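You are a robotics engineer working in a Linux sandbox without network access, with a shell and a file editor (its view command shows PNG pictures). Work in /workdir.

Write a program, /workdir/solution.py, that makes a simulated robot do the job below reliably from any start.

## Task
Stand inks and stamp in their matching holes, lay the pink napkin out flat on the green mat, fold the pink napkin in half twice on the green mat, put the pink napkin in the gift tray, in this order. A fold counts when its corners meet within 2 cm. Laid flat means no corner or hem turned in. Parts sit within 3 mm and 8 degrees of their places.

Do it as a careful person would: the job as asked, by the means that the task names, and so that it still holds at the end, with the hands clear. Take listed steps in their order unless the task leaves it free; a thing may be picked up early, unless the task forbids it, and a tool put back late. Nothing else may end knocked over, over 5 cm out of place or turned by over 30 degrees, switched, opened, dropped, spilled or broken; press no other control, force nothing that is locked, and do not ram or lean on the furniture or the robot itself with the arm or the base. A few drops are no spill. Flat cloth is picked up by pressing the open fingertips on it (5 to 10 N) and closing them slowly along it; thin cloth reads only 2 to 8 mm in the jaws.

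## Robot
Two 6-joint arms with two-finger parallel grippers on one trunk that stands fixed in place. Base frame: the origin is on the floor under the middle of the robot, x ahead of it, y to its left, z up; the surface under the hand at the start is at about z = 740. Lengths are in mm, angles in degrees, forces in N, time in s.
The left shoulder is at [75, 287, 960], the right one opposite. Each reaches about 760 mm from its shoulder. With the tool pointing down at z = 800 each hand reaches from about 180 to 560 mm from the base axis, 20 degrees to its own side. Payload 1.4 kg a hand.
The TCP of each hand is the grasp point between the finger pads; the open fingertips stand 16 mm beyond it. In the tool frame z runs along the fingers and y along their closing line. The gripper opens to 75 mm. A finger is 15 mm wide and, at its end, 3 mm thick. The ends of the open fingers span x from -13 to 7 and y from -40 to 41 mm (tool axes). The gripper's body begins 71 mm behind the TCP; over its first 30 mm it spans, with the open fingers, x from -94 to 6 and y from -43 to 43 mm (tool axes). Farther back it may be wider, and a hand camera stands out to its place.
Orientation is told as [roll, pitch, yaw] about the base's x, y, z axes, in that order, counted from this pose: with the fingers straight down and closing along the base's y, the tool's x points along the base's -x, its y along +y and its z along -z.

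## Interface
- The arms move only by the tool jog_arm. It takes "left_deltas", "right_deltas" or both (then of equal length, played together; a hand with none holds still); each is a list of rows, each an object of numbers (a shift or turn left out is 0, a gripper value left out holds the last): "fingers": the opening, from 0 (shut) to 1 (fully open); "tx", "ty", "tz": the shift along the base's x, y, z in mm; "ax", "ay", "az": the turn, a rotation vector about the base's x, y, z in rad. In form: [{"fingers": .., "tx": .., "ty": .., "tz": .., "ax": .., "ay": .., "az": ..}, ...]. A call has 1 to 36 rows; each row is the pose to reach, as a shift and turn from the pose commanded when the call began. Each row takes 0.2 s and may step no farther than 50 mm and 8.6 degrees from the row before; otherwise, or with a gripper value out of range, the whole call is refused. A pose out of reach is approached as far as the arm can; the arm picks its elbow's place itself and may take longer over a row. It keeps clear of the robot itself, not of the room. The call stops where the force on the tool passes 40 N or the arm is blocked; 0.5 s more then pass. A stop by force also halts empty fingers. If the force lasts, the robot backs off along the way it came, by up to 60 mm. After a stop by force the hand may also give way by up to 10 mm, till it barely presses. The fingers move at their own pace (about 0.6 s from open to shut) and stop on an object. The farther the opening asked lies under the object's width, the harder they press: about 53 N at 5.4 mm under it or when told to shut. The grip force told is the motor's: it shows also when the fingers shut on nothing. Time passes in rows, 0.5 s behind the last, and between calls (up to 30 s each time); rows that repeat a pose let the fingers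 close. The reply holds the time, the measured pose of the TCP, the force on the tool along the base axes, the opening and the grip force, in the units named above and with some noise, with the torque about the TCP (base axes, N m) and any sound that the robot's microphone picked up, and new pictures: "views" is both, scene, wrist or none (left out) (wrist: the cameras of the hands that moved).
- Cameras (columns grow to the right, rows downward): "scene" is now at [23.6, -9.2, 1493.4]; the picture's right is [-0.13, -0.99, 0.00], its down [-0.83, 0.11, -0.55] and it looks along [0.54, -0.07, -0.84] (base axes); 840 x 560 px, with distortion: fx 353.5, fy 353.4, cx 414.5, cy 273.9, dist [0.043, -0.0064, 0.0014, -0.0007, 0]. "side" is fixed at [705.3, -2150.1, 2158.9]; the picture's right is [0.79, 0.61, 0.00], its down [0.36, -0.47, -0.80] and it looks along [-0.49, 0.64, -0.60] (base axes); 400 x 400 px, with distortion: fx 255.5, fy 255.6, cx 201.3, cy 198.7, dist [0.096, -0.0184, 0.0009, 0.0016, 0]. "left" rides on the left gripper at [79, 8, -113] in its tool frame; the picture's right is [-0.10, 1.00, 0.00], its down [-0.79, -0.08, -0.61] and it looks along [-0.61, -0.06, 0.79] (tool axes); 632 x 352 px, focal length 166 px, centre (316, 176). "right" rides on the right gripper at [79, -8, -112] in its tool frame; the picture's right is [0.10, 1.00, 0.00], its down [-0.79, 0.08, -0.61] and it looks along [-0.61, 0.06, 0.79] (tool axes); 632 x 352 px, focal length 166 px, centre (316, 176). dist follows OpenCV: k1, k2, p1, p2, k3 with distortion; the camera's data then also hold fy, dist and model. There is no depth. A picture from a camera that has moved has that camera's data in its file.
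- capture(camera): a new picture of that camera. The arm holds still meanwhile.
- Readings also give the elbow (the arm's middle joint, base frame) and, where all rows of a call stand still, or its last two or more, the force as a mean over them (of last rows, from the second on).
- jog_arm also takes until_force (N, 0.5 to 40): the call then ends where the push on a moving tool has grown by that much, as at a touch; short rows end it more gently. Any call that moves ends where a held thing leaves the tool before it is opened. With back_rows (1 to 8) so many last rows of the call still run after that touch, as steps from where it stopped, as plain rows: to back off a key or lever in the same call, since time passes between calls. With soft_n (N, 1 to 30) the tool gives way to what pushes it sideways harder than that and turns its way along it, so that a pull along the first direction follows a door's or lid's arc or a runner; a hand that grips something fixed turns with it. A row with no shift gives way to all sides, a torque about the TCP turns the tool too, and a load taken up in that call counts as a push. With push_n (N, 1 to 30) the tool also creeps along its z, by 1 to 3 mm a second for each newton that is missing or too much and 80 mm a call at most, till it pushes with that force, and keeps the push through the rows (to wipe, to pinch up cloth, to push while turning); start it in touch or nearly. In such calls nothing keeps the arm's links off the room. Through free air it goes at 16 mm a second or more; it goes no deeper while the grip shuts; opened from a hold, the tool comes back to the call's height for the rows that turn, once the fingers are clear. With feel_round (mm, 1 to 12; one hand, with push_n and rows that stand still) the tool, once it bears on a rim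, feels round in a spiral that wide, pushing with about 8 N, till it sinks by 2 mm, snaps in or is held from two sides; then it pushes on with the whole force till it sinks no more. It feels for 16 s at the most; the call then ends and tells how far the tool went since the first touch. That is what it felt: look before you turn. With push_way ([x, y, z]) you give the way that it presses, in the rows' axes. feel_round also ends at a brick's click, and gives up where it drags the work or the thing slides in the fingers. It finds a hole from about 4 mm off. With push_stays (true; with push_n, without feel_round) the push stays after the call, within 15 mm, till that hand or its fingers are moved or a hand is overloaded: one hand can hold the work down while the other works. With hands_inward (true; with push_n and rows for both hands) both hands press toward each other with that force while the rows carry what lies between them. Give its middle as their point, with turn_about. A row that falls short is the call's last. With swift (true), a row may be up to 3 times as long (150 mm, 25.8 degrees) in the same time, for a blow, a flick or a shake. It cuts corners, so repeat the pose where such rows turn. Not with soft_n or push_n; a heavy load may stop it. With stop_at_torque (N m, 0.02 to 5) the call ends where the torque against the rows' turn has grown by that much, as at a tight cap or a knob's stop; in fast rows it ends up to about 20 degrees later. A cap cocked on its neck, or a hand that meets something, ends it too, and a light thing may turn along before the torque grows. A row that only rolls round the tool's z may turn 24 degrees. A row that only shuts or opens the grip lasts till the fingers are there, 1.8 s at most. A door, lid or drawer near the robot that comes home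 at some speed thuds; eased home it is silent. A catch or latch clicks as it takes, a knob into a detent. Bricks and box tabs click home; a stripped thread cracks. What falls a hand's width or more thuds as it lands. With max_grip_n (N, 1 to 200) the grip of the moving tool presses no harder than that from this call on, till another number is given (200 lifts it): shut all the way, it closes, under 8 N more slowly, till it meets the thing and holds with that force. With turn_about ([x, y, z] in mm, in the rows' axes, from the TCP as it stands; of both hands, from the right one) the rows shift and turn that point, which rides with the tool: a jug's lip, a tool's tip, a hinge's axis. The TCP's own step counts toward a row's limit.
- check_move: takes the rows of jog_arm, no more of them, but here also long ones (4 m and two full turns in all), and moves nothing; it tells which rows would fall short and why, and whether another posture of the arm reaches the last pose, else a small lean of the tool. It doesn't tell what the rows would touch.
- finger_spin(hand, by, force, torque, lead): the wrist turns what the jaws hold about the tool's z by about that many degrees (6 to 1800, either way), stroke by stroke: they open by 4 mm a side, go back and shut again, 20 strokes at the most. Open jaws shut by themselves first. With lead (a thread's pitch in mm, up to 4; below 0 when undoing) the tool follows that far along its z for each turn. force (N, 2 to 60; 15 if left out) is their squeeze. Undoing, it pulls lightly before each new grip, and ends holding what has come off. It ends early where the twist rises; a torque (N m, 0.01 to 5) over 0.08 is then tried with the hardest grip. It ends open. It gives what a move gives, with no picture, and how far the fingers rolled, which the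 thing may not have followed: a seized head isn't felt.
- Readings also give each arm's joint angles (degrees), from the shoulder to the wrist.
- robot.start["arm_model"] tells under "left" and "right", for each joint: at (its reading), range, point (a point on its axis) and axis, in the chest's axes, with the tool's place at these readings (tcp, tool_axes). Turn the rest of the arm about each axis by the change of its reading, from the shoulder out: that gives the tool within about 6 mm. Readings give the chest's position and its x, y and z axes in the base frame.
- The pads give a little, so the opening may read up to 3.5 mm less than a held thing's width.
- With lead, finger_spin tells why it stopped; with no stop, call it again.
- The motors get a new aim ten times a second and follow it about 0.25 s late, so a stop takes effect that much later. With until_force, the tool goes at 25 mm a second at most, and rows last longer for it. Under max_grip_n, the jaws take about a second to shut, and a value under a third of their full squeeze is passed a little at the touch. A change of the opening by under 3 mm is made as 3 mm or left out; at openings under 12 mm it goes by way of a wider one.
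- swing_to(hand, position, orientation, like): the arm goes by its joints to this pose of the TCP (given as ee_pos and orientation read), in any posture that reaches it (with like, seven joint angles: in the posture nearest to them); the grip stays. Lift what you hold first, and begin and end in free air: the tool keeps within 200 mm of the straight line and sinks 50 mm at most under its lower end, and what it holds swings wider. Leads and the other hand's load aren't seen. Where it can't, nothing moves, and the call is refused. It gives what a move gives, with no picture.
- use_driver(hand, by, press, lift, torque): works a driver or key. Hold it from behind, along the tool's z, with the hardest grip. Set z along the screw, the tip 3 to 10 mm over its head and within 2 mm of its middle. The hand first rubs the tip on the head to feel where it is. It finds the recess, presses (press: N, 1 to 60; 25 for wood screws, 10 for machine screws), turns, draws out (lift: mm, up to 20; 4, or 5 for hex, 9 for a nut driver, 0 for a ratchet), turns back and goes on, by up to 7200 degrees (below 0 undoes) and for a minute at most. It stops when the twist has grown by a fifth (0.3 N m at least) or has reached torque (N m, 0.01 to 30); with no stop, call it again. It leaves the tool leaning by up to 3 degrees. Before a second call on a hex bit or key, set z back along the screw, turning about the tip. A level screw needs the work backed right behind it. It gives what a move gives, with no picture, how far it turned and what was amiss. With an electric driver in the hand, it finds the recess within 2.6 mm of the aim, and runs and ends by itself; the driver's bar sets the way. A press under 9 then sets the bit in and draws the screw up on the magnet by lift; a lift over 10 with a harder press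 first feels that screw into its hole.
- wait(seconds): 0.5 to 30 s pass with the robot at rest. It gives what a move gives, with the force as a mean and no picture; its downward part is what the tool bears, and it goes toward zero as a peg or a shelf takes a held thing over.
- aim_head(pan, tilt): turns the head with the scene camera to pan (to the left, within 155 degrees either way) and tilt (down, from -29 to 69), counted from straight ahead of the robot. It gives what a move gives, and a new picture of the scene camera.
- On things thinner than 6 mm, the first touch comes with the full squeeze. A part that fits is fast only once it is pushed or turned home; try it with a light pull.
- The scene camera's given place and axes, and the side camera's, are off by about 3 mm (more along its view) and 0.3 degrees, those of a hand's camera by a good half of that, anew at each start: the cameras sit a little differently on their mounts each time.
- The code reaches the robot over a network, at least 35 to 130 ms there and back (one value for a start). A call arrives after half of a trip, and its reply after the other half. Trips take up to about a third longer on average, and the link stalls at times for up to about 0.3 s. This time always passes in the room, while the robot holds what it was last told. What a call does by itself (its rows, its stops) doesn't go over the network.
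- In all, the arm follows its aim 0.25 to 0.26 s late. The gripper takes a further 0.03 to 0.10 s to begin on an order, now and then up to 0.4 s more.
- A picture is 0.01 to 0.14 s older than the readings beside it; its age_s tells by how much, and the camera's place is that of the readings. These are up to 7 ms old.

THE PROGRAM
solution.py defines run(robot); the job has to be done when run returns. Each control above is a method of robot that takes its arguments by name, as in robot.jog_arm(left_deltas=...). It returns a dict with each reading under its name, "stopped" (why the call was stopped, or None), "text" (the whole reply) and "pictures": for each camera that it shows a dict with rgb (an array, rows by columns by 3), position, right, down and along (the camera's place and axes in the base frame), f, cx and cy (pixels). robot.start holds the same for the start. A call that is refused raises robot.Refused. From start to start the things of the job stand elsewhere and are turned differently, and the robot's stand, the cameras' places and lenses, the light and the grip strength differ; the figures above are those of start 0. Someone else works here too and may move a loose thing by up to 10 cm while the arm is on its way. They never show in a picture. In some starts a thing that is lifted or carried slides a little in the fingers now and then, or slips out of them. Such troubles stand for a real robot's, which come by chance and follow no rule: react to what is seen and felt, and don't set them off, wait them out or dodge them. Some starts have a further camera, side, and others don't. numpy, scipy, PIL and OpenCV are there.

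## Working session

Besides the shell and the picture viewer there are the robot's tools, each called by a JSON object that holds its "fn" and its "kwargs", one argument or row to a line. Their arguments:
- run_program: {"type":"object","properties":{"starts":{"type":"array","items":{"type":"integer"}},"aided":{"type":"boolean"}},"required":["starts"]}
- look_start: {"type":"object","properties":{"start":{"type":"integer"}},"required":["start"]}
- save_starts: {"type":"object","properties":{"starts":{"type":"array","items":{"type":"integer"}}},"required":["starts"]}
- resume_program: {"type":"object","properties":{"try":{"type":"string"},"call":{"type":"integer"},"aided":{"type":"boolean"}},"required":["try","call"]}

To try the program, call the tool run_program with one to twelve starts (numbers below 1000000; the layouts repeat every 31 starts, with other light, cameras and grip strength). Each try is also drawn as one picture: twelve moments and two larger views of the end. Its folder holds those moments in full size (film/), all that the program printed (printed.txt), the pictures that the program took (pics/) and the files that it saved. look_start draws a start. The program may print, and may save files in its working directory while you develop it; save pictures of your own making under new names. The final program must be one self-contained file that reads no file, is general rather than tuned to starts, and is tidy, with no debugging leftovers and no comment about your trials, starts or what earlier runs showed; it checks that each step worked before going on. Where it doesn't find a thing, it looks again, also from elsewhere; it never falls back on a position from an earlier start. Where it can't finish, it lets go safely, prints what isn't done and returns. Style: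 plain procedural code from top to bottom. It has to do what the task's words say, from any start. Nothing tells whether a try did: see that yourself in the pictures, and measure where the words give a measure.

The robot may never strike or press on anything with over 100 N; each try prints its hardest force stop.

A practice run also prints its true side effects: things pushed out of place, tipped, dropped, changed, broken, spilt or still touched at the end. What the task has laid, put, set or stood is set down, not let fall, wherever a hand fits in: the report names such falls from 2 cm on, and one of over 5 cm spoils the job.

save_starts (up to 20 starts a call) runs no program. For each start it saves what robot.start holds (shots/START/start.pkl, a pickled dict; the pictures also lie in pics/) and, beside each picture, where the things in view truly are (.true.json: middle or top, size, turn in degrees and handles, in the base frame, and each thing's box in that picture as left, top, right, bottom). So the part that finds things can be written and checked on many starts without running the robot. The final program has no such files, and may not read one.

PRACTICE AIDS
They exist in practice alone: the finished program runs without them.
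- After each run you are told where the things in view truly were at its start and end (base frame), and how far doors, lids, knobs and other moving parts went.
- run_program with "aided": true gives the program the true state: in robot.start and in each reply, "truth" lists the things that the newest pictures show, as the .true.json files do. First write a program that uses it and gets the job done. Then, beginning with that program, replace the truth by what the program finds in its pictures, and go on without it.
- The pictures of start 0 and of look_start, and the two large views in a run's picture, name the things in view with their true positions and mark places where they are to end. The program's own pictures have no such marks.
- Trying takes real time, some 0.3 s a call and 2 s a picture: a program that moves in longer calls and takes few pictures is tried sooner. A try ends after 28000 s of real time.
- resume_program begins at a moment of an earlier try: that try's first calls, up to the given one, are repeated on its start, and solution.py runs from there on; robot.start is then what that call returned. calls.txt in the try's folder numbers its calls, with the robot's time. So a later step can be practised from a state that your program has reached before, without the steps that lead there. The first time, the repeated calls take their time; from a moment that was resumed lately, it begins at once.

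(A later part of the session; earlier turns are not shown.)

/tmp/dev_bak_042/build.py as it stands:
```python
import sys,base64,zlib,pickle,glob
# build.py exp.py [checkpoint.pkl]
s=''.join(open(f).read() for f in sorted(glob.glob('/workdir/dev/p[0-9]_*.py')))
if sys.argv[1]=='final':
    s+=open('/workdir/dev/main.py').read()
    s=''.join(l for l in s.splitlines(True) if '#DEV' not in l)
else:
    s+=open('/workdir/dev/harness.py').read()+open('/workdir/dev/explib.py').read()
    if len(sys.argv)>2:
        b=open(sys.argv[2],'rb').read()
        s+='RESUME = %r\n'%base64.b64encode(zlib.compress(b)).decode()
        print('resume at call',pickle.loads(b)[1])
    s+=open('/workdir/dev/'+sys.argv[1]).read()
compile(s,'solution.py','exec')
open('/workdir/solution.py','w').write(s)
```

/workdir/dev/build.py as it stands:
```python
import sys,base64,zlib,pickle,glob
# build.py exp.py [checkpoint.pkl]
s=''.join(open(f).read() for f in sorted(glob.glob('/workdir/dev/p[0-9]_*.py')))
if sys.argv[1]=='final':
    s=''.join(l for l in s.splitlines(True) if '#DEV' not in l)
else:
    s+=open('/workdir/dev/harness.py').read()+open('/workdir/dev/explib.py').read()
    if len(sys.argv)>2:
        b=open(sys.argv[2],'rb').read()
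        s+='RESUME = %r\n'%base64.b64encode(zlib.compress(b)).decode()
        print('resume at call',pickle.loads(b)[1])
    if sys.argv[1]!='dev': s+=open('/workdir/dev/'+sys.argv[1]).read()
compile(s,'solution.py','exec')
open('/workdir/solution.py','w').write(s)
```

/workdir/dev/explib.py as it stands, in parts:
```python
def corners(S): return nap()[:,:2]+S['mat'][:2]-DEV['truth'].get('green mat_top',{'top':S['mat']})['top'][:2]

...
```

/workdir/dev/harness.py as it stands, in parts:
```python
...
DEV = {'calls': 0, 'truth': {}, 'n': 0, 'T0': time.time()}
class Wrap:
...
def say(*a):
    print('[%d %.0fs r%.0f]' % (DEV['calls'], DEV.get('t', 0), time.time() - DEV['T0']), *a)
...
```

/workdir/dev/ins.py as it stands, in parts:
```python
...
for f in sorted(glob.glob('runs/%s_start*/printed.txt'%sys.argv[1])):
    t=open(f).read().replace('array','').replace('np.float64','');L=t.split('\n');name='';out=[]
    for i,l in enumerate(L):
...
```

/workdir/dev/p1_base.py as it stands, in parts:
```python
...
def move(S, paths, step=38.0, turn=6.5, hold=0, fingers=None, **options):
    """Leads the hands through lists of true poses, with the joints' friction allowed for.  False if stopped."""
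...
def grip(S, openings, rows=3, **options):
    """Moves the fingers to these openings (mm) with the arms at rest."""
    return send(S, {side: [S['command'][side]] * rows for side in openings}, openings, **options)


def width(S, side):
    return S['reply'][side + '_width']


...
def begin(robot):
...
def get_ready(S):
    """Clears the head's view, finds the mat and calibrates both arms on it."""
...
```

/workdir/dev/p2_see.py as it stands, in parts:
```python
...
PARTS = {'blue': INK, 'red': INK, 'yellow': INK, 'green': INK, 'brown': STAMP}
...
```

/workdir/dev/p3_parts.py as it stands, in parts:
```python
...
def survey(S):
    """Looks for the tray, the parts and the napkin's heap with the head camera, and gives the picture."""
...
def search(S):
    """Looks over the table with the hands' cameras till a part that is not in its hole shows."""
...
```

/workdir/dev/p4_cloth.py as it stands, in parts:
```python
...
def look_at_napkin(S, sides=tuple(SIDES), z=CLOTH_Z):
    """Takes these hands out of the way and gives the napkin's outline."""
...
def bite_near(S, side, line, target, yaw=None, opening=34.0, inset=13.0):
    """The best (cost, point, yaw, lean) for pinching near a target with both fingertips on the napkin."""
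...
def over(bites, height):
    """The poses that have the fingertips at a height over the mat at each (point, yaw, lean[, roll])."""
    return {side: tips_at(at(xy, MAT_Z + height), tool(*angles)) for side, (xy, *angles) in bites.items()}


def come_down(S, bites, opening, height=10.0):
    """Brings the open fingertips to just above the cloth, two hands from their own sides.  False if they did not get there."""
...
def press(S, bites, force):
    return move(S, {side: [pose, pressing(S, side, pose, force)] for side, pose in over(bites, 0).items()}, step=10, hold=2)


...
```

```bash
cd /workdir/runs; for d in 096_start{93,96,106,108,109,110,100}; do echo "== $d"; grep -E "RESULT" $d/printed.txt | sed -E 's/^\[[0-9]+ ([0-9]+)s r[0-9]+\] RESULT /\1 /; s/\[ *[0-9]+ +[0-9]+ +[0-9]+ +[0-9]+ +([0-9]+ +[0-9]+)\]/\1/; s/area 0?//; s/rough/r/; s/depth/d/; s/\. /  /g; s/\.\]/]/g; s/ +/ /g' | tr '\n' '|' | cut -c1-2300; echo; done
```

```text
== 096_start93
492 None 256 91 .252 r inf d [ 1 0 -6 -12] z [ 2 -1 -1 14]|547 open 172 173 .330 r inf d [46 19 -5 -4] z [ 8 19 1 2]|632 open 254 286 .739 r inf d [-3 35 79 11] z [1 3 1 1]|696 hang 318 344 .815 r 57.6 d [-3 22 43 -0] z [ 1 1 1 12]|743 spread 383 319 .814 r 57.9 d [ -2 21 -12 -0] z [ 1 1 3 12]|799 spread 438 423 .989 r 11.3 d [-3 -3 0 -3] z [ 2 2 11 10]|822 ironF 439 433 1.005 r 6.0 d [-3 -3 0 -3] z [ 2 1 9 10]|846 pull 439 432 1.001 r 5.8 d [-3 -3 0 -2] z [ 2 1 10 10]|884 ear 439 437 1.003 r 5.8 d [-3 -4 -0 -3] z [ 2 1 10 9]|902 ear 439 437 1.004 r 5.5 d [-3 -4 -0 -3] z [ 2 1 10 9]|920 ear 439 437 1.005 r 5.7 d [-3 -3 1 -3] z [ 2 1 10 9]|962 ear 440 438 1.006 r 5.6 d [-3 -4 0 -4] z [ 2 1 10 9]|1004 ear 440 435 1.004 r 6.0 d [-4 -3 1 -3] z [2 1 9 9]|1025 ironN 443 437 1.006 r 5.3 d [-3 -3 1 -3] z [1 1 9 9]|1236 nudged39>34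 41 20 .268 r inf d [-2 7 -1 0] z [ 5 4 1 11]|

== 096_start96
472 None 238 100 .243 r inf d [ 2 48 7 -2] z [ 2 4 -1 -1]|530 open 217 116 .341 r inf d [55 36 -3 2] z [15 2 1 19]|625 open 327 158 .626 r inf d [-1 52 2 -3] z [-1 1 29 5]|699 hang 422 430 .962 r 12.3 d [-0 -3 -5 -2] z [-1 1 1 1]|722 ironF 422 430 .963 r 11.7 d [-0 -3 -4 -2] z [-1 1 1 1]|744 pull 434 434 .978 r 9.8 d [-2 -3 -4 -2] z [1 1 1 1]|764 ironN 439 440 .997 r 6.5 d [-2 -2 -6 -2] z [7 1 1 1]|802 ear 439 440 .999 r 7.6 d [-2 -3 -5 -2] z [6 1 1 1]|840 ear 441 439 .997 r 7.9 d [-2 -4 -5 -2] z [5 1 1 1]|883 combF 442 441 1.006 r 4.3 d [-3 -2 -5 -2] z [11 1 1 1]|922 ear 444 441 1.008 r 5.3 d [-2 -3 -5 -2] z [6 1 1 1]|940 ear 445 441 1.008 r 5.5 d [-2 -3 -5 -2] z [6 1 1 1]|976 ear 444 441 1.007 r 5.6 d [-2 -3 -5 -3] z [6 1 1 1]|1160 nudged24>24 18 20 .277 r inf d [-6 -4 8 7] z [1 1 1 1]|1247 open 226 327 .798 r inf d [101 -1 -4 50] z [ 1 13 1 1]|1304 hang 410 381 .967 r 24.8 d [-3 -3 7 27] z [ 2 13 1 1]|1328 ironF 411 382 .967 r 23.7 d [-4 -3 6 27] z [ 2 13 1 1]|

== 096_start106
473 None 228 116 .296 r inf d [ 8 37 26 -2] z [ 2 -1 -1 -1]|566 open 117 341 .671 r inf d [-4 8 60 35] z [ 3 -1 1 10]|622 hang 439 420 .992 r 8.0 d [-3 7 -2 -5] z [2 1 3 1]|644 ironF 438 422 .993 r 8.1 d [-3 7 -3 -5] z [2 1 3 1]|667 pull 440 438 1.007 r 6.5 d [-2 -1 -1 -6] z [2 1 3 1]|687 ironN 442 443 1.009 r 6.0 d [-3 -2 -1 -5] z [2 1 3 1]|900 nudged24>22 16 19 .281 r inf d [ 5 1 -3 6] z [3 9 1 1]|1010 open 266 123 .573 r inf d [34 -2 -7 90] z [1 1 9 1]|1067 hang 394 337 .845 r 52.1 d [-4 -2 2 17] z [1 1 4 1]|1129 spread 421 350 .872 r 40.3 d [-4 16 -3 -2] z [1 1 1 1]|1179 spread 432 406 .966 r 17.7 d [-4 -3 -3 -3] z [ 1 11 3 1]|1200 ironN 436 423 .989 r 12.2 d [-4 -2 -3 -3] z [1 1 2 1]|1220 pull 436 423 .989 r 12.8 d [-3 -2 -2 -3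] z [1 1 4 1]|1243 ironF 436 423 .991 r 11.9 d [-3 -2 -1 -3] z [1 1 4 1]|1287 combN 441 425 1.000 r 10.8 d [-3 -2 -3 -3] z [1 1 3 1]|1332 combF 442 426 1.005 r 12.0 d [-4 -2 -2 -3] z [1 1 3 1]|1398 flip 317 371 .791 r inf d [-3 10 29 -2] z [3 4 5 1]|

== 096_start108
474 None 241 117 .269 r inf d [ 7 26 7 -4] z [ 1 -1 -1 1]|531 open 188 129 .280 r inf d [-3 17 0 13] z [3 3 1 2]|607 open 75 355 .498 r inf d [48 -3 65 28] z [1 1 1 4]|699 open 293 322 .833 r 54.7 d [-4 48 69 8] z [2 1 1 8]|756 spread 359 315 .830 r 53.0 d [-3 41 17 7] z [0 2 1 7]|812 spread 341 376 .814 r 58.0 d [-4 -1 25 5] z [1 1 1 6]|868 spread 349 393 .868 r 41.0 d [-3 -1 42 9] z [1 5 2 8]|891 ironF 350 391 .868 r 41.1 d [-2 -2 41 7] z [1 1 3 6]|914 pull 353 406 .891 r 33.9 d [-3 -2 38 8] z [1 1 2 6]|932 ironN 355 406 .899 r 33.2 d [-3 -2 39 7] z [1 4 2 6]|978 combF 354 408 .903 r 33.9 d [-3 -1 37 7] z [1 5 2 7]|1020 combN 354 407 .897 r 32.3 d [-3 -1 36 7] z [1 5 2 6]|1082 spread 338 410 .902 r 35.6 d [-4 -1 43 8] z [1 8 4 7]|1102 ironN 342 419 .926 r 39.0 d [-3 -1 45 7] z [1 8 3 7]|1122 pull 348 419 .930 r 38.5 d [-3 -1 41 7] z [1 6 2 7]|1145 ironF 347 417 .916 r 35.0 d [-3 -1 39 8] z [1 6 2 7]|1188 combN 347 420 .925 r 32.3 d [-3 -1 40 8] z [1 6 2 7]|1232 combF 351 423 .938 r 36.3 d [-4 -2 37 8] z [1 6 1 7]|1295 spread 358 414 .900 r 32.0 d [-3 -3 33 9] z [1 6 3 7]|1318 ironF 359 413 .895 r 32.6 d [-3 -3 31 7] z [1 1 3 9]|1341 pull 361 411 .895 r 32.7 d [-3 -2 31 7] z [1 1 1 9]|1360 ironN 360 415 .905 r 31.0 d [-3 -3 31 7] z [1 1 1 9]|1404 combF 363 415 .908 r 30.8 d [-3 -3 29 7] z [2 2 1 9]|

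== 096_start109
475 None 232 113 .279 r inf d [-0 8 21 -5] z [ 2 -1 -1 1]|534 open 149 109 .295 r inf d [41 60 -5 32] z [3 1 3 1]|613 open 359 267 .839 r 50.4 d [-4 56 26 15] z [10 10 24 14]|682 spread 404 372 .872 r 39.9 d [-3 -5 -6 21] z [0 1 1 7]|738 spread 424 382 .935 r 27.3 d [-4 -2 -2 1] z [ 4 -1 2 1]|763 ironF 428 390 .949 r 29.6 d [-4 -2 -3 3] z [4 1 1 1]|786 pull 433 389 .958 r 29.5 d [-5 -2 -4 2] z [4 1 1 1]|806 ironN 436 389 .960 r 29.8 d [-5 -2 -4 2] z [3 1 1 1]|851 combN 439 391 .966 r 27.8 d [-5 -2 -4 0] z [4 1 1 1]|918 spread 433 389 .965 r 21.2 d [-4 -2 -3 15] z [ 1 0 1 21]|942 ironF 434 389 .967 r 24.3 d [-4 -3 -3 6] z [ 1 2 1 23]|965 pull 437 381 .944 r 20.2 d [-4 -3 -3 4] z [ 1 1 1 23]|985 ironN 439 389 .965 r 19.2 d [-4 -3 -4 3] z [ 1 3 1 23]|1030 ear 438 393 .973 r 20.9 d [-3 -3 -4 3] z [-1 2 1 23]|1051 pull 439 396 .993 r 19.3 d [-4 -3 -3 17] z [ 1 4 1 22]|1075 ear 438 398 .993 r 20.0 d [-4 -4 -4 18] z [ 1 3 1 20]|1099 ear 438 401 .990 r 23.0 d [-2 -3 -3 8] z [-1 3 1 21]|1120 pull 439 395 .988 r 18.8 d [-3 -4 -4 18] z [ 1 4 1 20]|1161 combN 438 398 .998 r 19.2 d [-3 -2 -3 17] z [ 0 3 1 20]|1183 ear 412 405 .926 r 23.2 d [-4 -3 -3 21] z [1 4 1 6]|1226 flip 367 335 .822 r 55.7 d [ 2 4 -4 18] z [5 2 4 1]|1269 spread 434 369 .872 r 45.5 d [-4 -3 -1 9] z [0 4 1 9]|1315 spread 436 395 .974 r 18.0 d [-6 -4 -3 17] z [1 3 1 1]|1340 ironF 438 400 .988 r 17.5 d [-6 -3 -3 18] z [1 4 1 1]|1364 pull 438 399 .989 r 17.3 d [-6 -2 -3 17] z [1 4 1 1]|1385 ironN 440 390 .989 r 20.4 d [-6 -1 -2 20] z [1 4 1 1]|1405 pull 439 393 .999 r 20.1 d [-6 -3 -2 23] z [1 4 1 1]|1450 combN 436 394 .990 r 19.6 d [-7 -1 -3 22] z [1 4 1 1]|1509 flip 380 388 .878 r 38.0 d [-5 -3 1 21] z [2 1 2 3]|

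== 096_start110
489 None 229 120 .227 r inf d [-4 24 12 -5] z [ 1 -1 -1 17]|574 open 118 75 .185 r inf d [-3 32 -0 15] z [3 1 1 0]|708 open 115 359 .605 r inf d [-2 8 60 -4] z [ 1 10 1 -1]|784 hang 435 432 .983 r 7.6 d [-3 -3 -2 -2] z [4 1 1 1]|803 ironN 436 433 .984 r 7.7 d [-4 -3 -3 -2] z [2 1 1 1]|823 pull 432 432 .978 r 6.9 d [-3 -3 -2 -2] z [2 1 1 1]|845 ironF 432 434 .978 r 6.9 d [-3 -2 -3 -2] z [2 1 1 1]|953 fold2 289 279 .454 r inf d [-3 6 -2 1] z [4 8 1 1]|1001 hang 420 406 .909 r 38.2 d [ 2 -1 -2 -2] z [1 4 1 1]|1047 spread 440 431 .993 r 7.7 d [-3 -1 -3 -1] z [1 5 1 5]|1066 ironN 441 433 .995 r 7.1 d [-2 -1 -3 -2] z [1 5 1 3]|1087 pull 434 437 .995 r 10.5 d [-3 -1 -3 -2] z [1 5 1 3]|1109 ironF 434 438 .994 r 11.0 d [-3 -2 -3 -2] z [1 4 1 3]|1151 combN 436 429 .981 r 10.4 d [-3 -1 -4 -2] z [1 5 1 2]|1192 combF 441 438 1.004 r 6.3 d [-3 -2 -2 -2] z [1 4 1 3]|1211 pull 441 438 1.005 r 6.5 d [-2 -2 -2 -2] z [1 4 1 3]|1230 pull 441 437 1.004 r 5.9 d [-2 -1 -3 -1] z [1 4 1 3]|1284 spread 445 432 1.000 r 6.0 d [-3 -0 -3 -2] z [1 4 1 4]|1304 ironN 445 434 1.002 r 5.8 d [-2 -0 -3 -3] z [1 4 1 4]|1323 pull 441 435 1.002 r 4.3 d [-2 -2 -3 -2] z [1 4 1 4]|1345 ironF 442 437 1.006 r 3.6 d [-3 -2 -3 -2] z [1 5 1 4]|1409 fold1 302 325 .531 r inf d [-3 -1 0 -3] z [5 7 1 1]|

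== 096_start100
467 None 223 143 .272 r inf d [15 12 5 -3] z [ 1 -1 -1 0]|564 open 236 259 .635 r inf d [52 45 -3 14] z [2 1 1 1]|633 hang 401 329 .823 r 55.3 d [-2 44 -3 -1] z [ 1 10 1 4]|684 spread 406 367 .794 r inf d [-3 -0 -3 -3] z [ 1 19 2 1]|738 hang 431 419 .981 r 10.9 d [-2 -2 -3 -3] z [ 1 18 2 1]|757 ironN 432 426 .984 r 8.3 d [-2 -3 -3 -3] z [ 1 14 2 1]|777 pull 439 429 1.008 r 7.7 d [-2 -3 -3 -3] z [ 1 15 2 1]|798 ear 412 438 .945 r 17.3 d [-2 -2 -3 -3] z [ 1 16 2 1]|837 ear 412 441 .946 r 17.5 d [-2 -3 -3 -3] z [ 1 13 2 1]|874 ear 412 442 .947 r 16.6 d [-2 -3 -3 -3] z [ 1 13 2 1]|895 ear 400 442 .914 r 26.8 d [-1 -2 -3 -3] z [ 1 12 2 1]|945 spread 429 435 .977 r 9.0 d [-1 -3 -3 -4] z [ 1 10 1 1]|966 ironF 429 436 .978 r 9.6 d [-2 -3 -2 -3] z [ 1 10 1 1]|989 pull 434 438 .997 r 5.3 d [-1 -2 -3 -3] z [ 1 10 1 1]|1028 ear 434 439 .998 r 5.3 d [-1 -2 -3 -3] z [ 1 10 1 1]|1066 ear 434 440 .998 r 5.6 d [-1 -3 -2 -3] z [ 1 10 1 1]|1104 ear 434 440 .999 r 5.3 d [-1 -2 -3 -3] z [ 1 10 1 1]|1140 ear 434 442 1.001 r 4.9 d [-1 -3 -2 -3] z [ 1 10 1 1]|1157 ear 434 442 1.003 r 5.0 d [-1 -2 -2 -3] z [ 1 10 1 1]|1176 ironN 434 442 1.003 r 4.8 d [-1 -2 -2 -3] z [ 1 10 1 1]|
```

```bash
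cd /workdir/dev; grep -l max_grip *.py old*/*.py 2>/dev/null | tr '\n' ' '; echo; grep -h max_grip *.py | cut -c1-220 | head -20; ls /workdir/*.md /workdir/dev/*.md /workdir/dev/*.txt 2>/dev/null; ls ../runs/096_start108/*.pkl | tail -5; ls ../runs/096_start109/*.pkl | sed -n '40,75p' | xargs -n1 basename | tr '\n' ' '; ls ../runs/096_start100/*fold*.pkl ../runs/096_start106/*fold*.pkl  ../runs/096_start96/*fold*.pkl; cat tv.py
```

```text
exp27.py 
            if mode=='rows': ok=grip(S,{'right':np.linspace(opening,0,8)[1:]},rows=7,max_grip_n=200)
            if mode=='fast': ok=grip(S,{'right':0},rows=1,max_grip_n=200)
            if mode=='slow': ok=grip(S,{'right':0},rows=1,max_grip_n=7.5)
            grip(S,{'right':np.linspace(0,opening,6)[1:]},rows=6,max_grip_n=200);move(S,over(b,40),step=14,hold=1)
../runs/096_start108/p758_head_ironF.pkl
../runs/096_start108/p770_head_pull.pkl
../runs/096_start108/p782_head_ironN.pkl
../runs/096_start108/p793_head_out.pkl
../runs/096_start108/p805_head_combF.pkl
p220_left_green.pkl p228_left_green.pkl p234_left_held.pkl p237_left_hole.pkl p240_left_hole.pkl p254_left_ingreen.pkl p256_head_survey.pkl p258_right_brown.pkl p266_right_brown.pkl p269_right_held.pkl p276_head_survey.pkl p278_left_brown.pkl p286_left_brown.pkl p292_left_held.pkl p295_left_hole.pkl p298_left_hole.pkl p313_left_inbrown.pkl p315_head_survey.pkl p334_head_.pkl p350_head_kite.pkl p364_head_open.pkl p378_head_kite.pkl p403_head_open.pkl p438_head_spread.pkl p463_head_spread.pkl p475_head_ironF.pkl p487_head_pull.pkl p499_head_ironN.pkl p511_head_out.pkl p523_head_combN.pkl p559_head_spread.pkl p571_head_ironF.pkl p582_head_pull.pkl p594_head_ironN.pkl p608_head_ear.pkl p620_head_pull.pkl ../runs/096_start100/ck_fold1_687.pkl
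../runs/096_start100/ck_fold2_716.pkl
../runs/096_start100/p687_head_fold1.pkl
../runs/096_start100/p716_head_fold2.pkl
../runs/096_start100/p730_head_fold2.pkl
../runs/096_start106/ck_fold1_475.pkl
../runs/096_start106/ck_fold2_508.pkl
../runs/096_start106/p475_head_fold1.pkl
../runs/096_start106/p508_head_fold2.pkl
../runs/096_start106/p522_head_fold2.pkl
../runs/096_start96/ck_fold1_594.pkl
../runs/096_start96/ck_fold2_624.pkl
../runs/096_start96/p594_head_fold1.pkl
../runs/096_start96/p624_head_fold2.pkl
../runs/096_start96/p641_head_fold2.pkl
# tv.py out cols size scale files...
exec(open('/workdir/dev/lib.py').read())
r=[topview(f,int(sys.argv[3]),float(sys.argv[4])) for f in sys.argv[5:]]
montage(sys.argv[1],[a[0] for a in r],int(sys.argv[2]),[a[2] for a in r])
```

```bash
cd /workdir/dev; cat exp27.py | cut -c1-200 | head -40; R=../runs; python3 tv.py /tmp/x/a.png 3 420 1.0 $R/096_start108/p805_head_combF.pkl $R/096_start109/p594_head_ironN.pkl $R/096_start100/p716_head_fold2.pkl $R/096_start106/p508_head_fold2.pkl $R/096_start96/p624_head_fold2.pkl $R/096_start103/p501_head_fold2.pkl
```

```text
def run(robot):
    S=restore(robot);rng=np.random.default_rng(VARIANT[0])
    try:
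        line=look_at_napkin(S);C0=corners(S)
        for off,(force,mode,inset,opening) in zip((-104,104,-52,52,0),VARIANT[1]):
            C=corners(S)
            spot=np.array([C0[:,0].mean()-2+inset,C[:,1].mean()+off+rng.uniform(-4,4)])
            b={'right':(spot,0,stance(S,'right',spot,0,opening)[1])}
            come_down(S,b,opening);press(S,b,force);f=S['reply']['right_force'][2];before=nap()
            if mode=='rows': ok=grip(S,{'right':np.linspace(opening,0,8)[1:]},rows=7,max_grip_n=200)
            if mode=='fast': ok=grip(S,{'right':0},rows=1,max_grip_n=200)
            if mode=='slow': ok=grip(S,{'right':0},rows=1,max_grip_n=7.5)
            d=(nap()-before)[:,1];w=width(S,'right');press(S,b,force)
            grip(S,{'right':np.linspace(0,opening,6)[1:]},rows=6,max_grip_n=200);move(S,over(b,40),step=14,hold=1)
            say('PINCH',off,force,mode,inset,opening,'f',f,ok,'w',w,'top',d[2]-d[1],'bottom',d[3]-d[0],'slip',d[0]-d[1],d[2]-d[3],'after',(nap()-before)[:,1])
        shown(S,'end')
    except Exception: print(traceback.format_exc())
    print(' \n'*1100)
```

View /tmp/x/a.png

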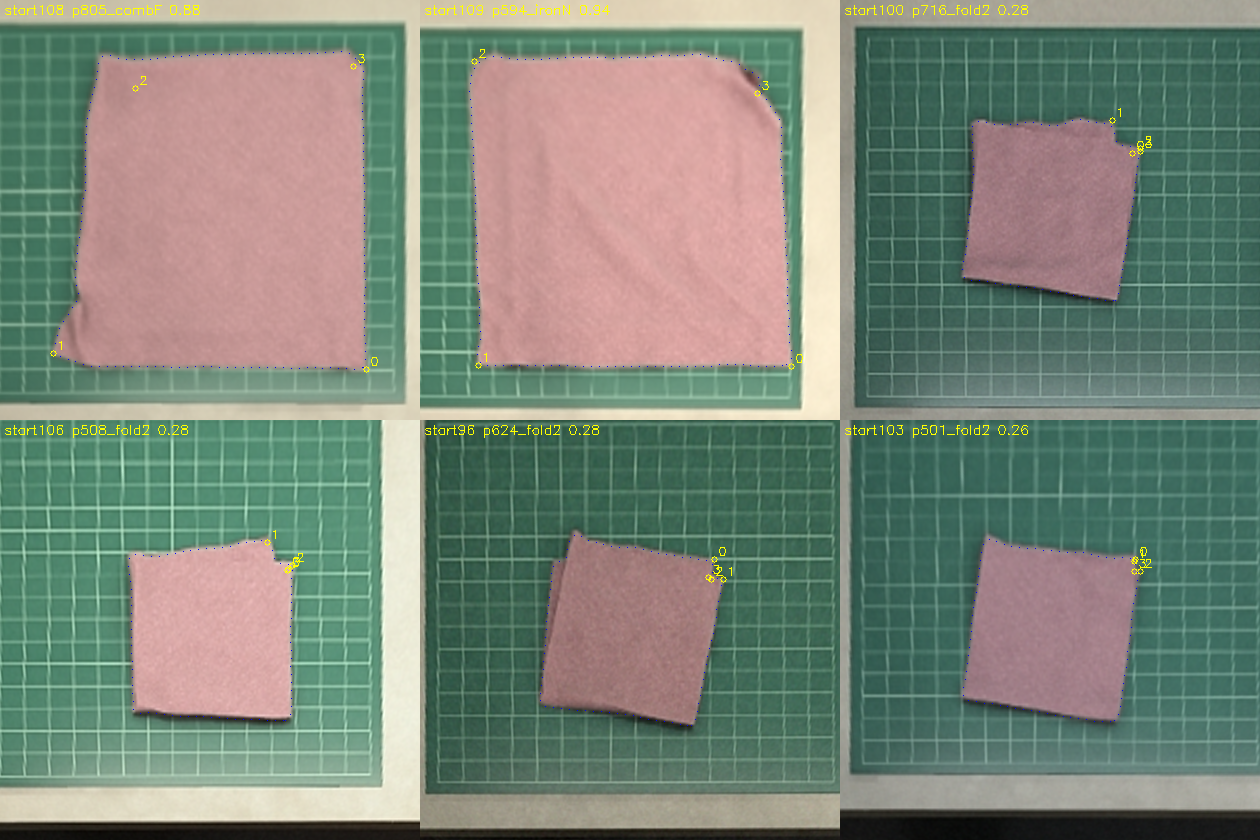

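```bash
cd /workdir/runs; cat > ../dev/t62.py <<'E'
import glob,re,ast,numpy as np
for d in sorted(glob.glob('../runs/09[56]_start*')):
    L=open(d+'/printed.txt').read().split('\n');seg=[]
    for l in L:
        if re.match(r'\[.*?\] fold \d',l): seg=[]
        seg.append(l)
        m=re.search(r'JUDGE fold2 \[(.*?)\]',l)
        if m:
            print(d[8:11],d[17:],'gap',max(map(int,m[1].split())),re.sub(r'.*?\] fold ','',seg[0])[:150])
            for x in seg[1:-1]:
                k=re.match(r'\[.*?\] (before|pinched|hanging|laid) (\[\[.*?\]\]) \[(.*?)\] (\[.*?\]) (.*)',x)
                if k and k[1]!='before' and k[1]!='laid': print('    ',k[1][:4],k[2].replace(' ',''),k[4],end='')
                k=re.match(r'\[.*?\] pinch 7\d.*(\[\[[-\d, ]*\], \[[-\d, ]*\]\])\] (\[[\d., ]*\])$',x)
                if k: print('  miss',k[1].replace(' ',''),k[2],end='')
                if x.startswith('stopped'): print(' STOP',end='')
            print()
E
cd ../dev; python3 t62.py | cut -c1-230
```

```text
095 62 gap 20 37 [484.7 -35.6  50. ] [400.  -49.6   0. ] {'left': [57.0, -90.0, 40.0], 'right': [-57.0, 82.0, 4.0]} (300, 156, 44)
  miss [[-5,0],[2,2]] [3.0, 3.0]     pinc [[-127,116,125,-130],[-74,-79,-78,-76]] [3.0, 3.0]     hang [[289,323,309,293],[-69,-64,-62,-69]] [3.0, 3.0]
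095 63 gap 288 13 [393.3  11.2  48.7] [380.  -22.9   0. ] {'left': [59.0, -90.0, 36.0], 'right': [-59.0, 90.0, 4.0]} (300, 156, 44)
  miss [[-3,-2],[0,3]] [12.9, 3.1]
095 63 gap 11 13 [392.6  12.5  48.1] [380.  -22.9   0. ] {'left': [59.0, -90.0, 36.0], 'right': [-59.0, 90.0, 4.0]} (300, 156, 44)
 STOP  miss [[-1,0],[1,2]] [2.4, 2.8]     pinc [[-128,123,121,-126],[-77,-83,-83,-77]] [2.4, 2.8]     hang [[289,316,328,289],[-79,-81,-85,-81]] [2.4, 2.8]
095 64 gap 22 13 [387.1 -44.8  45.3] [380.  -23.7 -10. ] {'left': [59.0, -90.0, 36.0], 'right': [-59.0, 90.0, 8.0]} (300, 156, 44)
  miss [[-6,1],[0,0]] [2.2, 3.0]     pinc [[131,-123,-123,116],[-77,-80,-80,-77]] [2.2, 3.0]     hang [[317,299,296,326],[-69,-75,-73,-74]] [2.2, 3.0]
095 66 gap 21 22 [385.4 -46.4  44.5] [380.   -1.3 -10. ] {'left': [57.0, -90.0, 40.0], 'right': [-57.0, 90.0, 12.0]} (300, 156, 44)
 STOP  miss [[-5,0],[1,2]] [2.3, 2.5]     pinc [[122,125,-135,-129],[-82,-82,-66,-67]] [2.3, 2.5]     hang [[310,309,293,278],[-93,-88,-77,-80]] [2.3, 2.5]
095 67 gap 307 18 [393.9  40.6  47.4] [380.   -0.4   0. ] {'left': [57.0, -90.0, 36.0], 'right': [-57.0, 90.0, 16.0]} (300, 156, 44)
 STOP  miss [[-4,0],[0,1]] [2.3, 8.2]
095 67 gap 293 17 [393.3  43.3  47.2] [380.   -0.4   0. ] {'left': [58.0, -90.0, 36.0], 'right': [-58.0, 90.0, 16.0]} (300, 156, 44)
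 STOP  miss [[-3,1],[0,1]] [2.7, 7.8]
095 70 gap 35 19 [438.   17.6  49.4] [380.  -29.9 -10. ] {'left': [58.0, -90.0, 40.0], 'right': [-58.0, 90.0, 12.0]} (300, 156, 44)
 STOP  miss [[-2,0],[3,1]] [2.6, 2.9]     pinc [[134,109,-126,-127],[-75,-59,-74,-75]] [2.6, 2.9]     hang [[301,320,286,297],[-82,-65,-89,-85]] [2.6, 2.9]
095 73 gap 37 15 [402.4  14.6  48.5] [380.  -31.1 -10. ] {'left': [57.0, -90.0, 36.0], 'right': [-57.0, 90.0, 20.0]} (300, 156, 44)
 STOP  miss [[1,-2],[1,1]] [2.3, 2.9]     pinc [[103,122,-125,-123],[-93,-71,-71,-68]] [2.3, 2.9]     hang [[317,311,278,275],[-90,-62,-69,-65]] [2.3, 2.9]
095 74 gap 20 16 [445.   16.5  49.8] [380.  -34.3 -10. ] {'left': [58.0, -90.0, 36.0], 'right': [-58.0, 90.0, 4.0]} (300, 156, 44)
 STOP  miss [[-3,-1],[0,3]] [2.4, 2.9]     pinc [[120,101,-124,-129],[-81,-77,-80,-76]] [2.4, 2.9]     hang [[304,315,284,310],[-65,-65,-69,-57]] [2.4, 2.6]
095 75 gap 21 22 [450.1  15.8  47.8] [380.  -20.8 -10. ] {'left': [59.0, -90.0, 40.0], 'right': [-59.0, 90.0, 12.0]} (300, 156, 44)
 STOP STOP  miss [[-5,1],[0,2]] [2.2, 2.9]     pinc [[-124,128,111,-123],[-77,-78,-86,-75]] [2.2, 2.9]     hang [[300,300,312,280],[-81,-76,-94,-75]] [2.2, 2.9]
095 81 gap 21 12 [389.3   6.3  41.8] [380.  -28.2   0. ] {'left': [57.0, -90.0, 32.0], 'right': [-57.0, 90.0, 8.0]} (300, 156, 44)
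 STOP  miss [[-4,-4],[1,2]] [2.2, 2.8]     pinc [[137,125,-122,-113],[-71,-72,-77,-79]] [2.2, 2.8]     hang [[311,316,293,298],[-62,-66,-71,-68]] [2.2, 2.8]
096 100 gap 41 19 [394.9   3.8  48.1] [380.  -34.1 -10. ] {'left': [57.0, -90.0, 36.0], 'right': [-57.0, 90.0, 20.0]} (300, 156, 44)
 STOP  miss [[-4,1],[1,3]] [2.7, 2.7]     pinc [[125,143,-123,-123],[-63,-59,-78,-75]] [2.7, 2.7]     hang [[323,299,291,285],[-73,-49,-76,-74]] [2.7, 2.3]
096 103 gap 13 12 [442.2   4.   47.7] [380.  -33.5 -10. ] {'left': [59.0, -90.0, 36.0], 'right': [-59.0, 90.0, 4.0]} (300, 156, 44)
 STOP  miss [[-4,0],[3,3]] [2.3, 3.4]     pinc [[123,-129,-130,107],[-85,-77,-80,-86]] [2.3, 3.4]     hang [[323,320,314,324],[-78,-80,-88,-85]] [2.3, 3.1]
096 106 gap 35 19 [440.5  14.8  48.1] [380.  -39.8   0. ] {'left': [58.0, -90.0, 36.0], 'right': [-58.0, 90.0, 20.0]} (300, 156, 44)
 STOP  miss [[1,2],[-2,3]] [2.2, 2.6]     pinc [[-126,131,125,-125],[-72,-75,-78,-70]] [2.2, 2.6]     hang [[304,324,323,286],[-76,-57,-77,-75]] [2.2, 2.5]
096 110 gap 289 12 [361.3  20.5  44.6] [380.  -27.9   0. ] {'left': [57.0, -90.0, 36.0], 'right': [-57.0, 90.0, 4.0]} (300, 156, 44)
  miss [[0,-1],[0,4]] [12.0, 8.4]
096 111 gap 26 13 [389.8 -47.1  45.5] [380.  -42.3   0. ] {'left': [58.0, -90.0, 32.0], 'right': [-58.0, 90.0, 8.0]} (300, 156, 44)
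 STOP  miss [[-6,-2],[0,0]] [2.5, 2.9]     pinc [[120,-121,-129,121],[-81,-77,-75,-80]] [2.5, 2.9]     hang [[334,294,315,323],[-86,-68,-66,-80]] [2.5, 2.9]
096 93 gap 57 39 [485.  -23.4  51.2] [400.  -52.2   0. ] {'left': [56.0, -90.0, 40.0], 'right': [-56.0, 82.0, 4.0]} (300, 156, 44)
 STOP  miss [[-5,0],[2,3]] [2.6, 3.1]     pinc [[143,123,-125,-122],[-58,-69,-73,-73]] [2.6, 3.1]     hang [[325,310,279,299],[-12,-32,-62,-63]] [2.6, 3.1]
096 94 gap 20 13 [386.9  13.9  47. ] [380. -38.   0.] {'left': [58.0, -90.0, 36.0], 'right': [-58.0, 90.0, 4.0]} (300, 156, 44)
 STOP STOP STOP  miss [[-5,-1],[2,1]] [2.3, 2.3]     pinc [[-131,-128,123,133],[-82,-81,-78,-70]] [2.3, 2.3]     hang [[297,287,329,312],[-79,-79,-81,-71]] [2.3, 2.3]
096 96 gap 21 16 [469.2 -10.6  47.6] [380.  -32.1 -10. ] {'left': [58.0, -90.0, 40.0], 'right': [-58.0, 90.0, 4.0]} (300, 156, 44)
  miss [[-6,-2],[0,-1]] [2.5, 2.8]     pinc [[135,124,-130,-129],[-83,-86,-77,-76]] [2.5, 2.8]     hang [[307,303,293,300],[-71,-82,-73,-71]] [2.5, 2.8]
096 98 gap 21 17 [389.   37.3  46.3] [380.   -2.4   0. ] {'left': [58.0, -90.0, 32.0], 'right': [-58.0, 90.0, 20.0]} (300, 156, 44)
  miss [[-4,0],[0,3]] [3.0, 3.0]     pinc [[127,-127,-125,110],[-73,-70,-69,-84]] [3.0, 3.0]     hang [[330,328,316,323],[-62,-64,-71,-78]] [3.0, 3.0]
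096 99 gap 23 16 [437.7  -8.4  47.6] [380.  -30.8   0. ] {'left': [58.0, -90.0, 36.0], 'right': [-58.0, 90.0, 4.0]} (300, 156, 44)
  miss [[-7,-3],[5,4]] [2.4, 2.4]     pinc [[-134,135,124,-132],[-79,-73,-81,-79]] [2.4, 2.4]     hang [[318,327,335,289],[-74,-70,-82,-84]] [2.4, 2.4]
```

```bash
cd /workdir/runs; for d in 096_start108 096_start109 095_start76 095_start71; do echo == $d; grep -E "\] (edge|lay out|up run|RESULT (spread|hang|flip|open))" $d/printed.txt | sed -E 's/^\[[0-9]+ ([0-9]+)s r[0-9]+\]/\1/; s/np.float64//g; s/open 0.[0-9]+ top [0-9.]+//; s/\{.left.*\}//; s/area//; s/ +/ /g' | cut -c1-130 | tail -24; done
```

```text
== 096_start108
635 up run 490 wider 0 [[401, 108, 850], [394, 210, 745], [426, 146, 864], [409, 198, 1135]] 
662 lay out -1 [645. 22.3 3.1] 125 70
681 up run 363 wider 32 [[269, -17, 792], [288, 228, 897], [321, 152, 981], [274, -126, 1048]] 
699 RESULT open [296 235 106 267 293 322] 0.833 rough 54.7 depth [-4. 48. 69. 8.] z [2. 1. 1. 8.]
699 edge 56 [40, 52, 154, 235] [(1, 34), (0, 35)]
731 lay out 1.0 [313. 22.3 0. ] 95 50
742 up run 388 wider 0 [[682, -79, 1014], [681, 99, 985], [677, 132, 799], [726, -14, 753]] 
756 RESULT spread [299 196 250 200 359 315] 0.830 rough 53.0 depth [-3. 41. 17. 7.] z [0. 2. 1. 7.]
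756 edge 58 [44, 47, 63, 65] [(2, 18), (3, 23)]
787 lay out -1.0 [645. 22.3 3.1] 95 50
798 up run 363 wider 0 [[254, -97, 775], [257, 140, 769], [326, 115, 1001], [277, -79, 1037]] 
812 RESULT spread [287 303 270 171 341 376] 0.814 rough 58.0 depth [-4. -1. 25. 5.] z [1. 1. 1. 6.]
812 edge 38 [35, 41, 47, 387] [(1, 33), (0, 37)]
843 lay out 1.0 [313. 22.3 0. ] 106 50
855 up run 388 wider 7 [[681, -97, 1022], [695, 151, 1040], [678, 146, 822], [706, -28, 759]] 
868 RESULT spread [292 309 249 212 349 393] 0.868 rough 41.0 depth [-3. -1. 42. 9.] z [1. 5. 2. 8.]
1020 edge 55 [27, 35, 39, 54] [(2, 22), (3, 22)]
1056 lay out -1.0 [645. 22.3 3.1] 95 50
1067 up run 363 wider 3 [[266, -139, 801], [248, 154, 762], [290, 109, 985], [273, -89, 1034]] 
1082 RESULT spread [289 304 263 216 338 410] 0.902 rough 35.6 depth [-4. -1. 43. 8.] z [1. 8. 4. 7.]
1232 edge 24 [16, 23, 36, 59] [(1, 33), (0, 33)]
1274 lay out 1.0 [313. 22.3 0. ] 120 0
1282 up run 388 wider 0 [[690, -101, 1017], [678, 155, 1019], [662, 145, 845], [693, -96, 809]] 
1295 RESULT spread [298 312 274 220 358 414] 0.900 rough 32.0 depth [-3. -3. 33. 9.] z [1. 6. 3. 7.]
== 096_start109
715 lay out 1.0 [363.3 17.4 0. ] 118 0
724 up run 388 wider 0 [[750, -97, 1001], [759, 151, 1031], [768, 147, 793], [741, -116, 842]] 
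738 RESULT spread [247 312 306 282 424 382] 0.935 rough 27.3 depth [-4. -2. -2. 1.] z [ 4. -1. 2. 1.]
851 edge 38 [27, 37, 494, 563] [(1, 34), (0, 36)]
891 lay out 1.0 [363.3 17.4 0. ] 106 50
904 up run 388 wider 7 [[746, -93, 1008], [741, 153, 1013], [769, 200, 827], [743, -92, 808]] 
918 RESULT spread [272 311 298 285 433 389] 0.965 rough 21.2 depth [-4. -2. -3. 15.] z [ 1. 0. 1. 21.]
1183 edge 23 [21, 23, 32, 42] [(1, 35), (0, 37)]
1205 lay out -1.0 [660. 17.4 3.1] 119 0
1212 up run 328 wider 0 [[309, -101, 1034], [307, 153, 1028], [354, 171, 794], [347, -113, 818]] 
1226 RESULT flip [179 309 200 284 367 335] 0.822 rough 55.7 depth [ 2. 4. -4. 18.] z [5. 2. 4. 1.]
1226 edge 54 [29, 33, 52, 53] [(2, 31), (3, 8)]
1249 lay out 1.0 [363.3 17.4 0. ] 121 0
1256 up run 388 wider 0 [[749, -156, 841], [764, 145, 801], [751, 157, 1016], [756, -97, 1047]] 
1269 RESULT spread [245 309 309 281 434 369] 0.872 rough 45.5 depth [-4. -3. -1. 9.] z [0. 4. 1. 9.]
1269 edge 31 [16, 33, 49, 70] [(1, 35), (0, 32)]
1294 lay out -1.0 [660. 17.4 3.1] 121 0
1301 up run 328 wider 0 [[344, -98, 1034], [340, 161, 1022], [305, 155, 751], [325, -118, 815]] 
1315 RESULT spread [278 311 303 285 436 395] 0.974 rough 18.0 depth [-6. -4. -3. 17.] z [1. 3. 1. 1.]
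1450 edge 47 [24, 25, 45, 46] [(2, 33), (3, 31)]
1482 lay out -1.0 [660. 17.4 3.1] 99 50
1494 up run 328 wider 7 [[340, -108, 743], [351, 190, 776], [309, 143, 1035], [317, -86, 1016]] 
1509 RESULT flip [262 311 221 288 380 388] 0.878 rough 38.0 depth [-5. -3. 1. 21.] z [2. 1. 2. 3.]
1509 edge 19 [17, 25, 28, 53] [(1, 33), (0, 35)]
== 095_start76
661 edge 30 [24, 46, 60, 76] [(1, 34), (2, 10)]
715 lay out -1.0 [587.8 -23.2 3.1] 96 50
728 up run 333 wider 10 [[252, 111, 787], [264, 90, 1029], [266, -116, 1027], [257, -109, 794]] 
742 RESULT hang [235 264 244 266 343 371] 0.857 rough 44.8 depth [-0. -3. 16. 19.] z [8. 1. 3. 1.]
742 edge 64 [48, 62, 70, 85] [(0, 33), (3, 15)]
764 lay out 1.0 [270. 28.8 0. ] 95 50
773 up run 388 wider -7 [[656, 133, 1030], [674, 193, 859], [643, -67, 815], [661, -55, 1037]] 
787 RESULT spread [256 287 266 261 384 371] 0.923 rough 24.0 depth [-1. -3. 16. 26.] z [6. 1. 1. 1.]
934 edge 28 [14, 21, 60, 74] [(1, 34), (2, 36)]
963 lay out -1.0 [587.8 -23.2 3.1] 117 0
969 up run 333 wider 0 [[242, 114, 771], [259, 102, 1027], [279, -141, 1035], [262, -130, 800]] 
984 RESULT spread [269 295 270 270 418 361] 0.970 rough 21.4 depth [-1. 9. 7. 24.] z [6. 1. 1. 1.]
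1131 edge 30 [21, 22, 45, 83] [(1, 28), (2, 34)]
1160 lay out 1.0 [270. 28.8 0. ] 116 0
1167 up run 388 wider 0 [[627, 170, 760], [676, 137, 1041], [686, -87, 1038], [636, -79, 780]] 
1180 RESULT flip [271 234 312 212 397 331] 0.863 rough 42.8 depth [-2. 6. -1. 27.] z [1. 2. 1. 4.]
1332 edge 36 [28, 35, 36, 42] [(1, 35), (2, 37)]
1354 lay out 1.0 [270. 28.8 0. ] 120 0
1360 up run 388 wider 0 [[633, 163, 758], [678, 141, 1049], [676, -83, 1052], [672, -93, 780]] 
1374 RESULT spread [285 232 305 215 389 350] 0.878 rough 38.2 depth [-2. 4. 7. 19.] z [1. 2. 2. 3.]
1521 edge 23 [22, 36, 42, 42] [(1, 35), (2, 30)]
1542 lay out -1.0 [587.8 -23.2 3.1] 115 0
1548 up run 333 wider 0 [[264, 137, 784], [280, 91, 1044], [268, -135, 1041], [263, -135, 782]] 
1563 RESULT flip [264 255 265 271 366 380] 0.864 rough 42.3 depth [-1. -3. 1. 15.] z [7. 1. 1. 1.]
== 095_start71
713 up run 490 wider 0 [[357, 169, 1153], [363, 166, 952], [341, 183, 787], [385, 155, 917]] 
736 lay out -1 [594.1 -22.5 3.1] 125 70
756 up run 343 wider 32 [[242, -180, 1068], [290, -56, 881], [212, 131, 1004], [247, -30, 899]] 
770 RESULT open [216 197 219 185 312 37] 0.451 rough inf depth [29. -4. -9. 16.] z [21. 1. 15. 1.]
770 edge 67 [59, 79, 80, 81] [(3, 12), (0, 9)]
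806 lay out 1.0 [270. 29.5 0. ] 95 50
820 up run 388 wider 8 [[646, -72, 1056], [665, -38, 753], [647, 136, 811], [653, 106, 1038]] 
833 RESULT hang [201 235 302 283 367 347] 0.815 rough 57.8 depth [31. -3. -4. 19.] z [19. 5. 1. 5.]
833 edge 27 [25, 31, 33, 67] [(2, 34), (1, 35)]
860 lay out -1.0 [594.1 -22.5 3.1] 121 0
867 up run 343 wider 0 [[225, -175, 773], [252, -169, 1035], [264, 92, 1036], [228, 73, 777]] 
882 RESULT spread [264 300 312 293 429 394] 0.948 rough 16.2 depth [-2. -2. -3. 13.] z [1. 6. 1. 1.]
1079 edge 30 [24, 24, 36, 44] [(2, 31), (1, 34)]
1110 lay out -1.0 [594.1 -22.5 3.1] 115 0
1117 up run 343 wider 0 [[248, -174, 771], [252, -161, 1032], [265, 87, 1043], [235, 105, 787]] 
1132 RESULT spread [281 301 309 289 436 397] 0.935 rough 20.4 depth [-2. -3. -3. 13.] z [1. 5. 1. 1.]
1314 edge 22 [16, 16, 35, 48] [(2, 33), (1, 36)]
1344 lay out 1.0 [270. 29.5 0. ] 116 0
1350 up run 388 wider 0 [[636, -131, 773], [651, -111, 1045], [667, 141, 1049], [636, 143, 780]] 
1364 RESULT flip [277 209 300 195 373 329] 0.822 rough 55.4 depth [ 1. 8. 5. 21.] z [13. 8. 4. 10.]
1364 edge 33 [29, 32, 45, 48] [(3, 12), (0, 30)]
1408 lay out -1.0 [594.1 -22.5 3.1] 106 50
1419 up run 343 wider 10 [[263, -155, 1050], [217, -143, 774], [247, 150, 805], [245, 87, 1055]] 
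1434 RESULT spread [279 304 311 271 436 385] 0.940 rough 18.8 depth [ 1. -3. -4. 18.] z [11. 1. 5. 13.]
```

```bash
cd /workdir/dev; grep -h "^stopped" ../runs/096_start*/printed.txt | cut -c1-110 | sed 's/[0-9.]\+/N/g' | sort | uniq -c | sort -rn | head -5; cat > exp71.py <<'E'
DEV['limit']=230
RNG=np.random.default_rng()
def wf(S): return round(width(S,'right'),1),round(S['reply']['right_grasp_force'],1)
def run(robot):
    robot=Wrap(robot);S=begin(robot)
    try:
        get_ready(S);S.update({'placed': [], 'setbacks': dict.fromkeys(PARTS, 0), 'not found at': {colour: [] for colour in PARTS}})
        survey(S);S['heap']=[]
        for n in range(12):
            line=look_at_napkin(S) if n%2==0 else line
            c,limit=[(3.5,200),(2.5,200),(1.5,200),(0.8,200),(2.5,8),(1.5,12),(0,8),(4.5,200)][RNG.integers(8)]
            where=RNG.integers(2);target=corners(S)[2] if where==0 else line.mean(0)
            cost,*bite=bite_near(S,'right',line,target)
            if cost==np.inf: continue
            b={'right':bite}
            come_down(S,b,34);press(S,b,6)
            for _ in range(4):
                rows=max(round((width(S,'right')-c)/5),1)
                if grip(S,{'right':np.linspace(width(S,'right'),c,rows+1)[1:]},rows=rows+1,max_grip_n=limit): break
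            a=wf(S);move(S,over(b,28),step=12,hold=1);a2=wf(S)
            move(S,over(b,110),step=25,hold=2);a3=wf(S);top=DEV['truth']['pink napkin']['top_z']
            say('GRIP',['tip','mid'][where],c,limit,a,a2,a3,'top',top)
            move(S,over(b,8),step=25,hold=1);grip(S,{'right':40},max_grip_n=200);move(S,over(b,60),step=25)
    except Exception: print(traceback.format_exc()[-300:])
    print(' \n'*1100)
E
python3 build.py exp71.py
```

```text
     17 stopped: stopped in row N (left hand): the held thing left the tool; the commanded pose is now the measured on
     15 stopped: stopped in row N (right hand): the held thing left the tool; the commanded pose is now the measured o
      3 stopped: stopped in row N (right hand): the arm was blocked; the commanded pose is now the measured one
      1 stopped: stopped in row N (right hand): the held thing left the tool; the commanded pose is now the measured 
      1 stopped: stopped in row N (right hand): the force on the tool passed its limit at N N (the readings are from 
```

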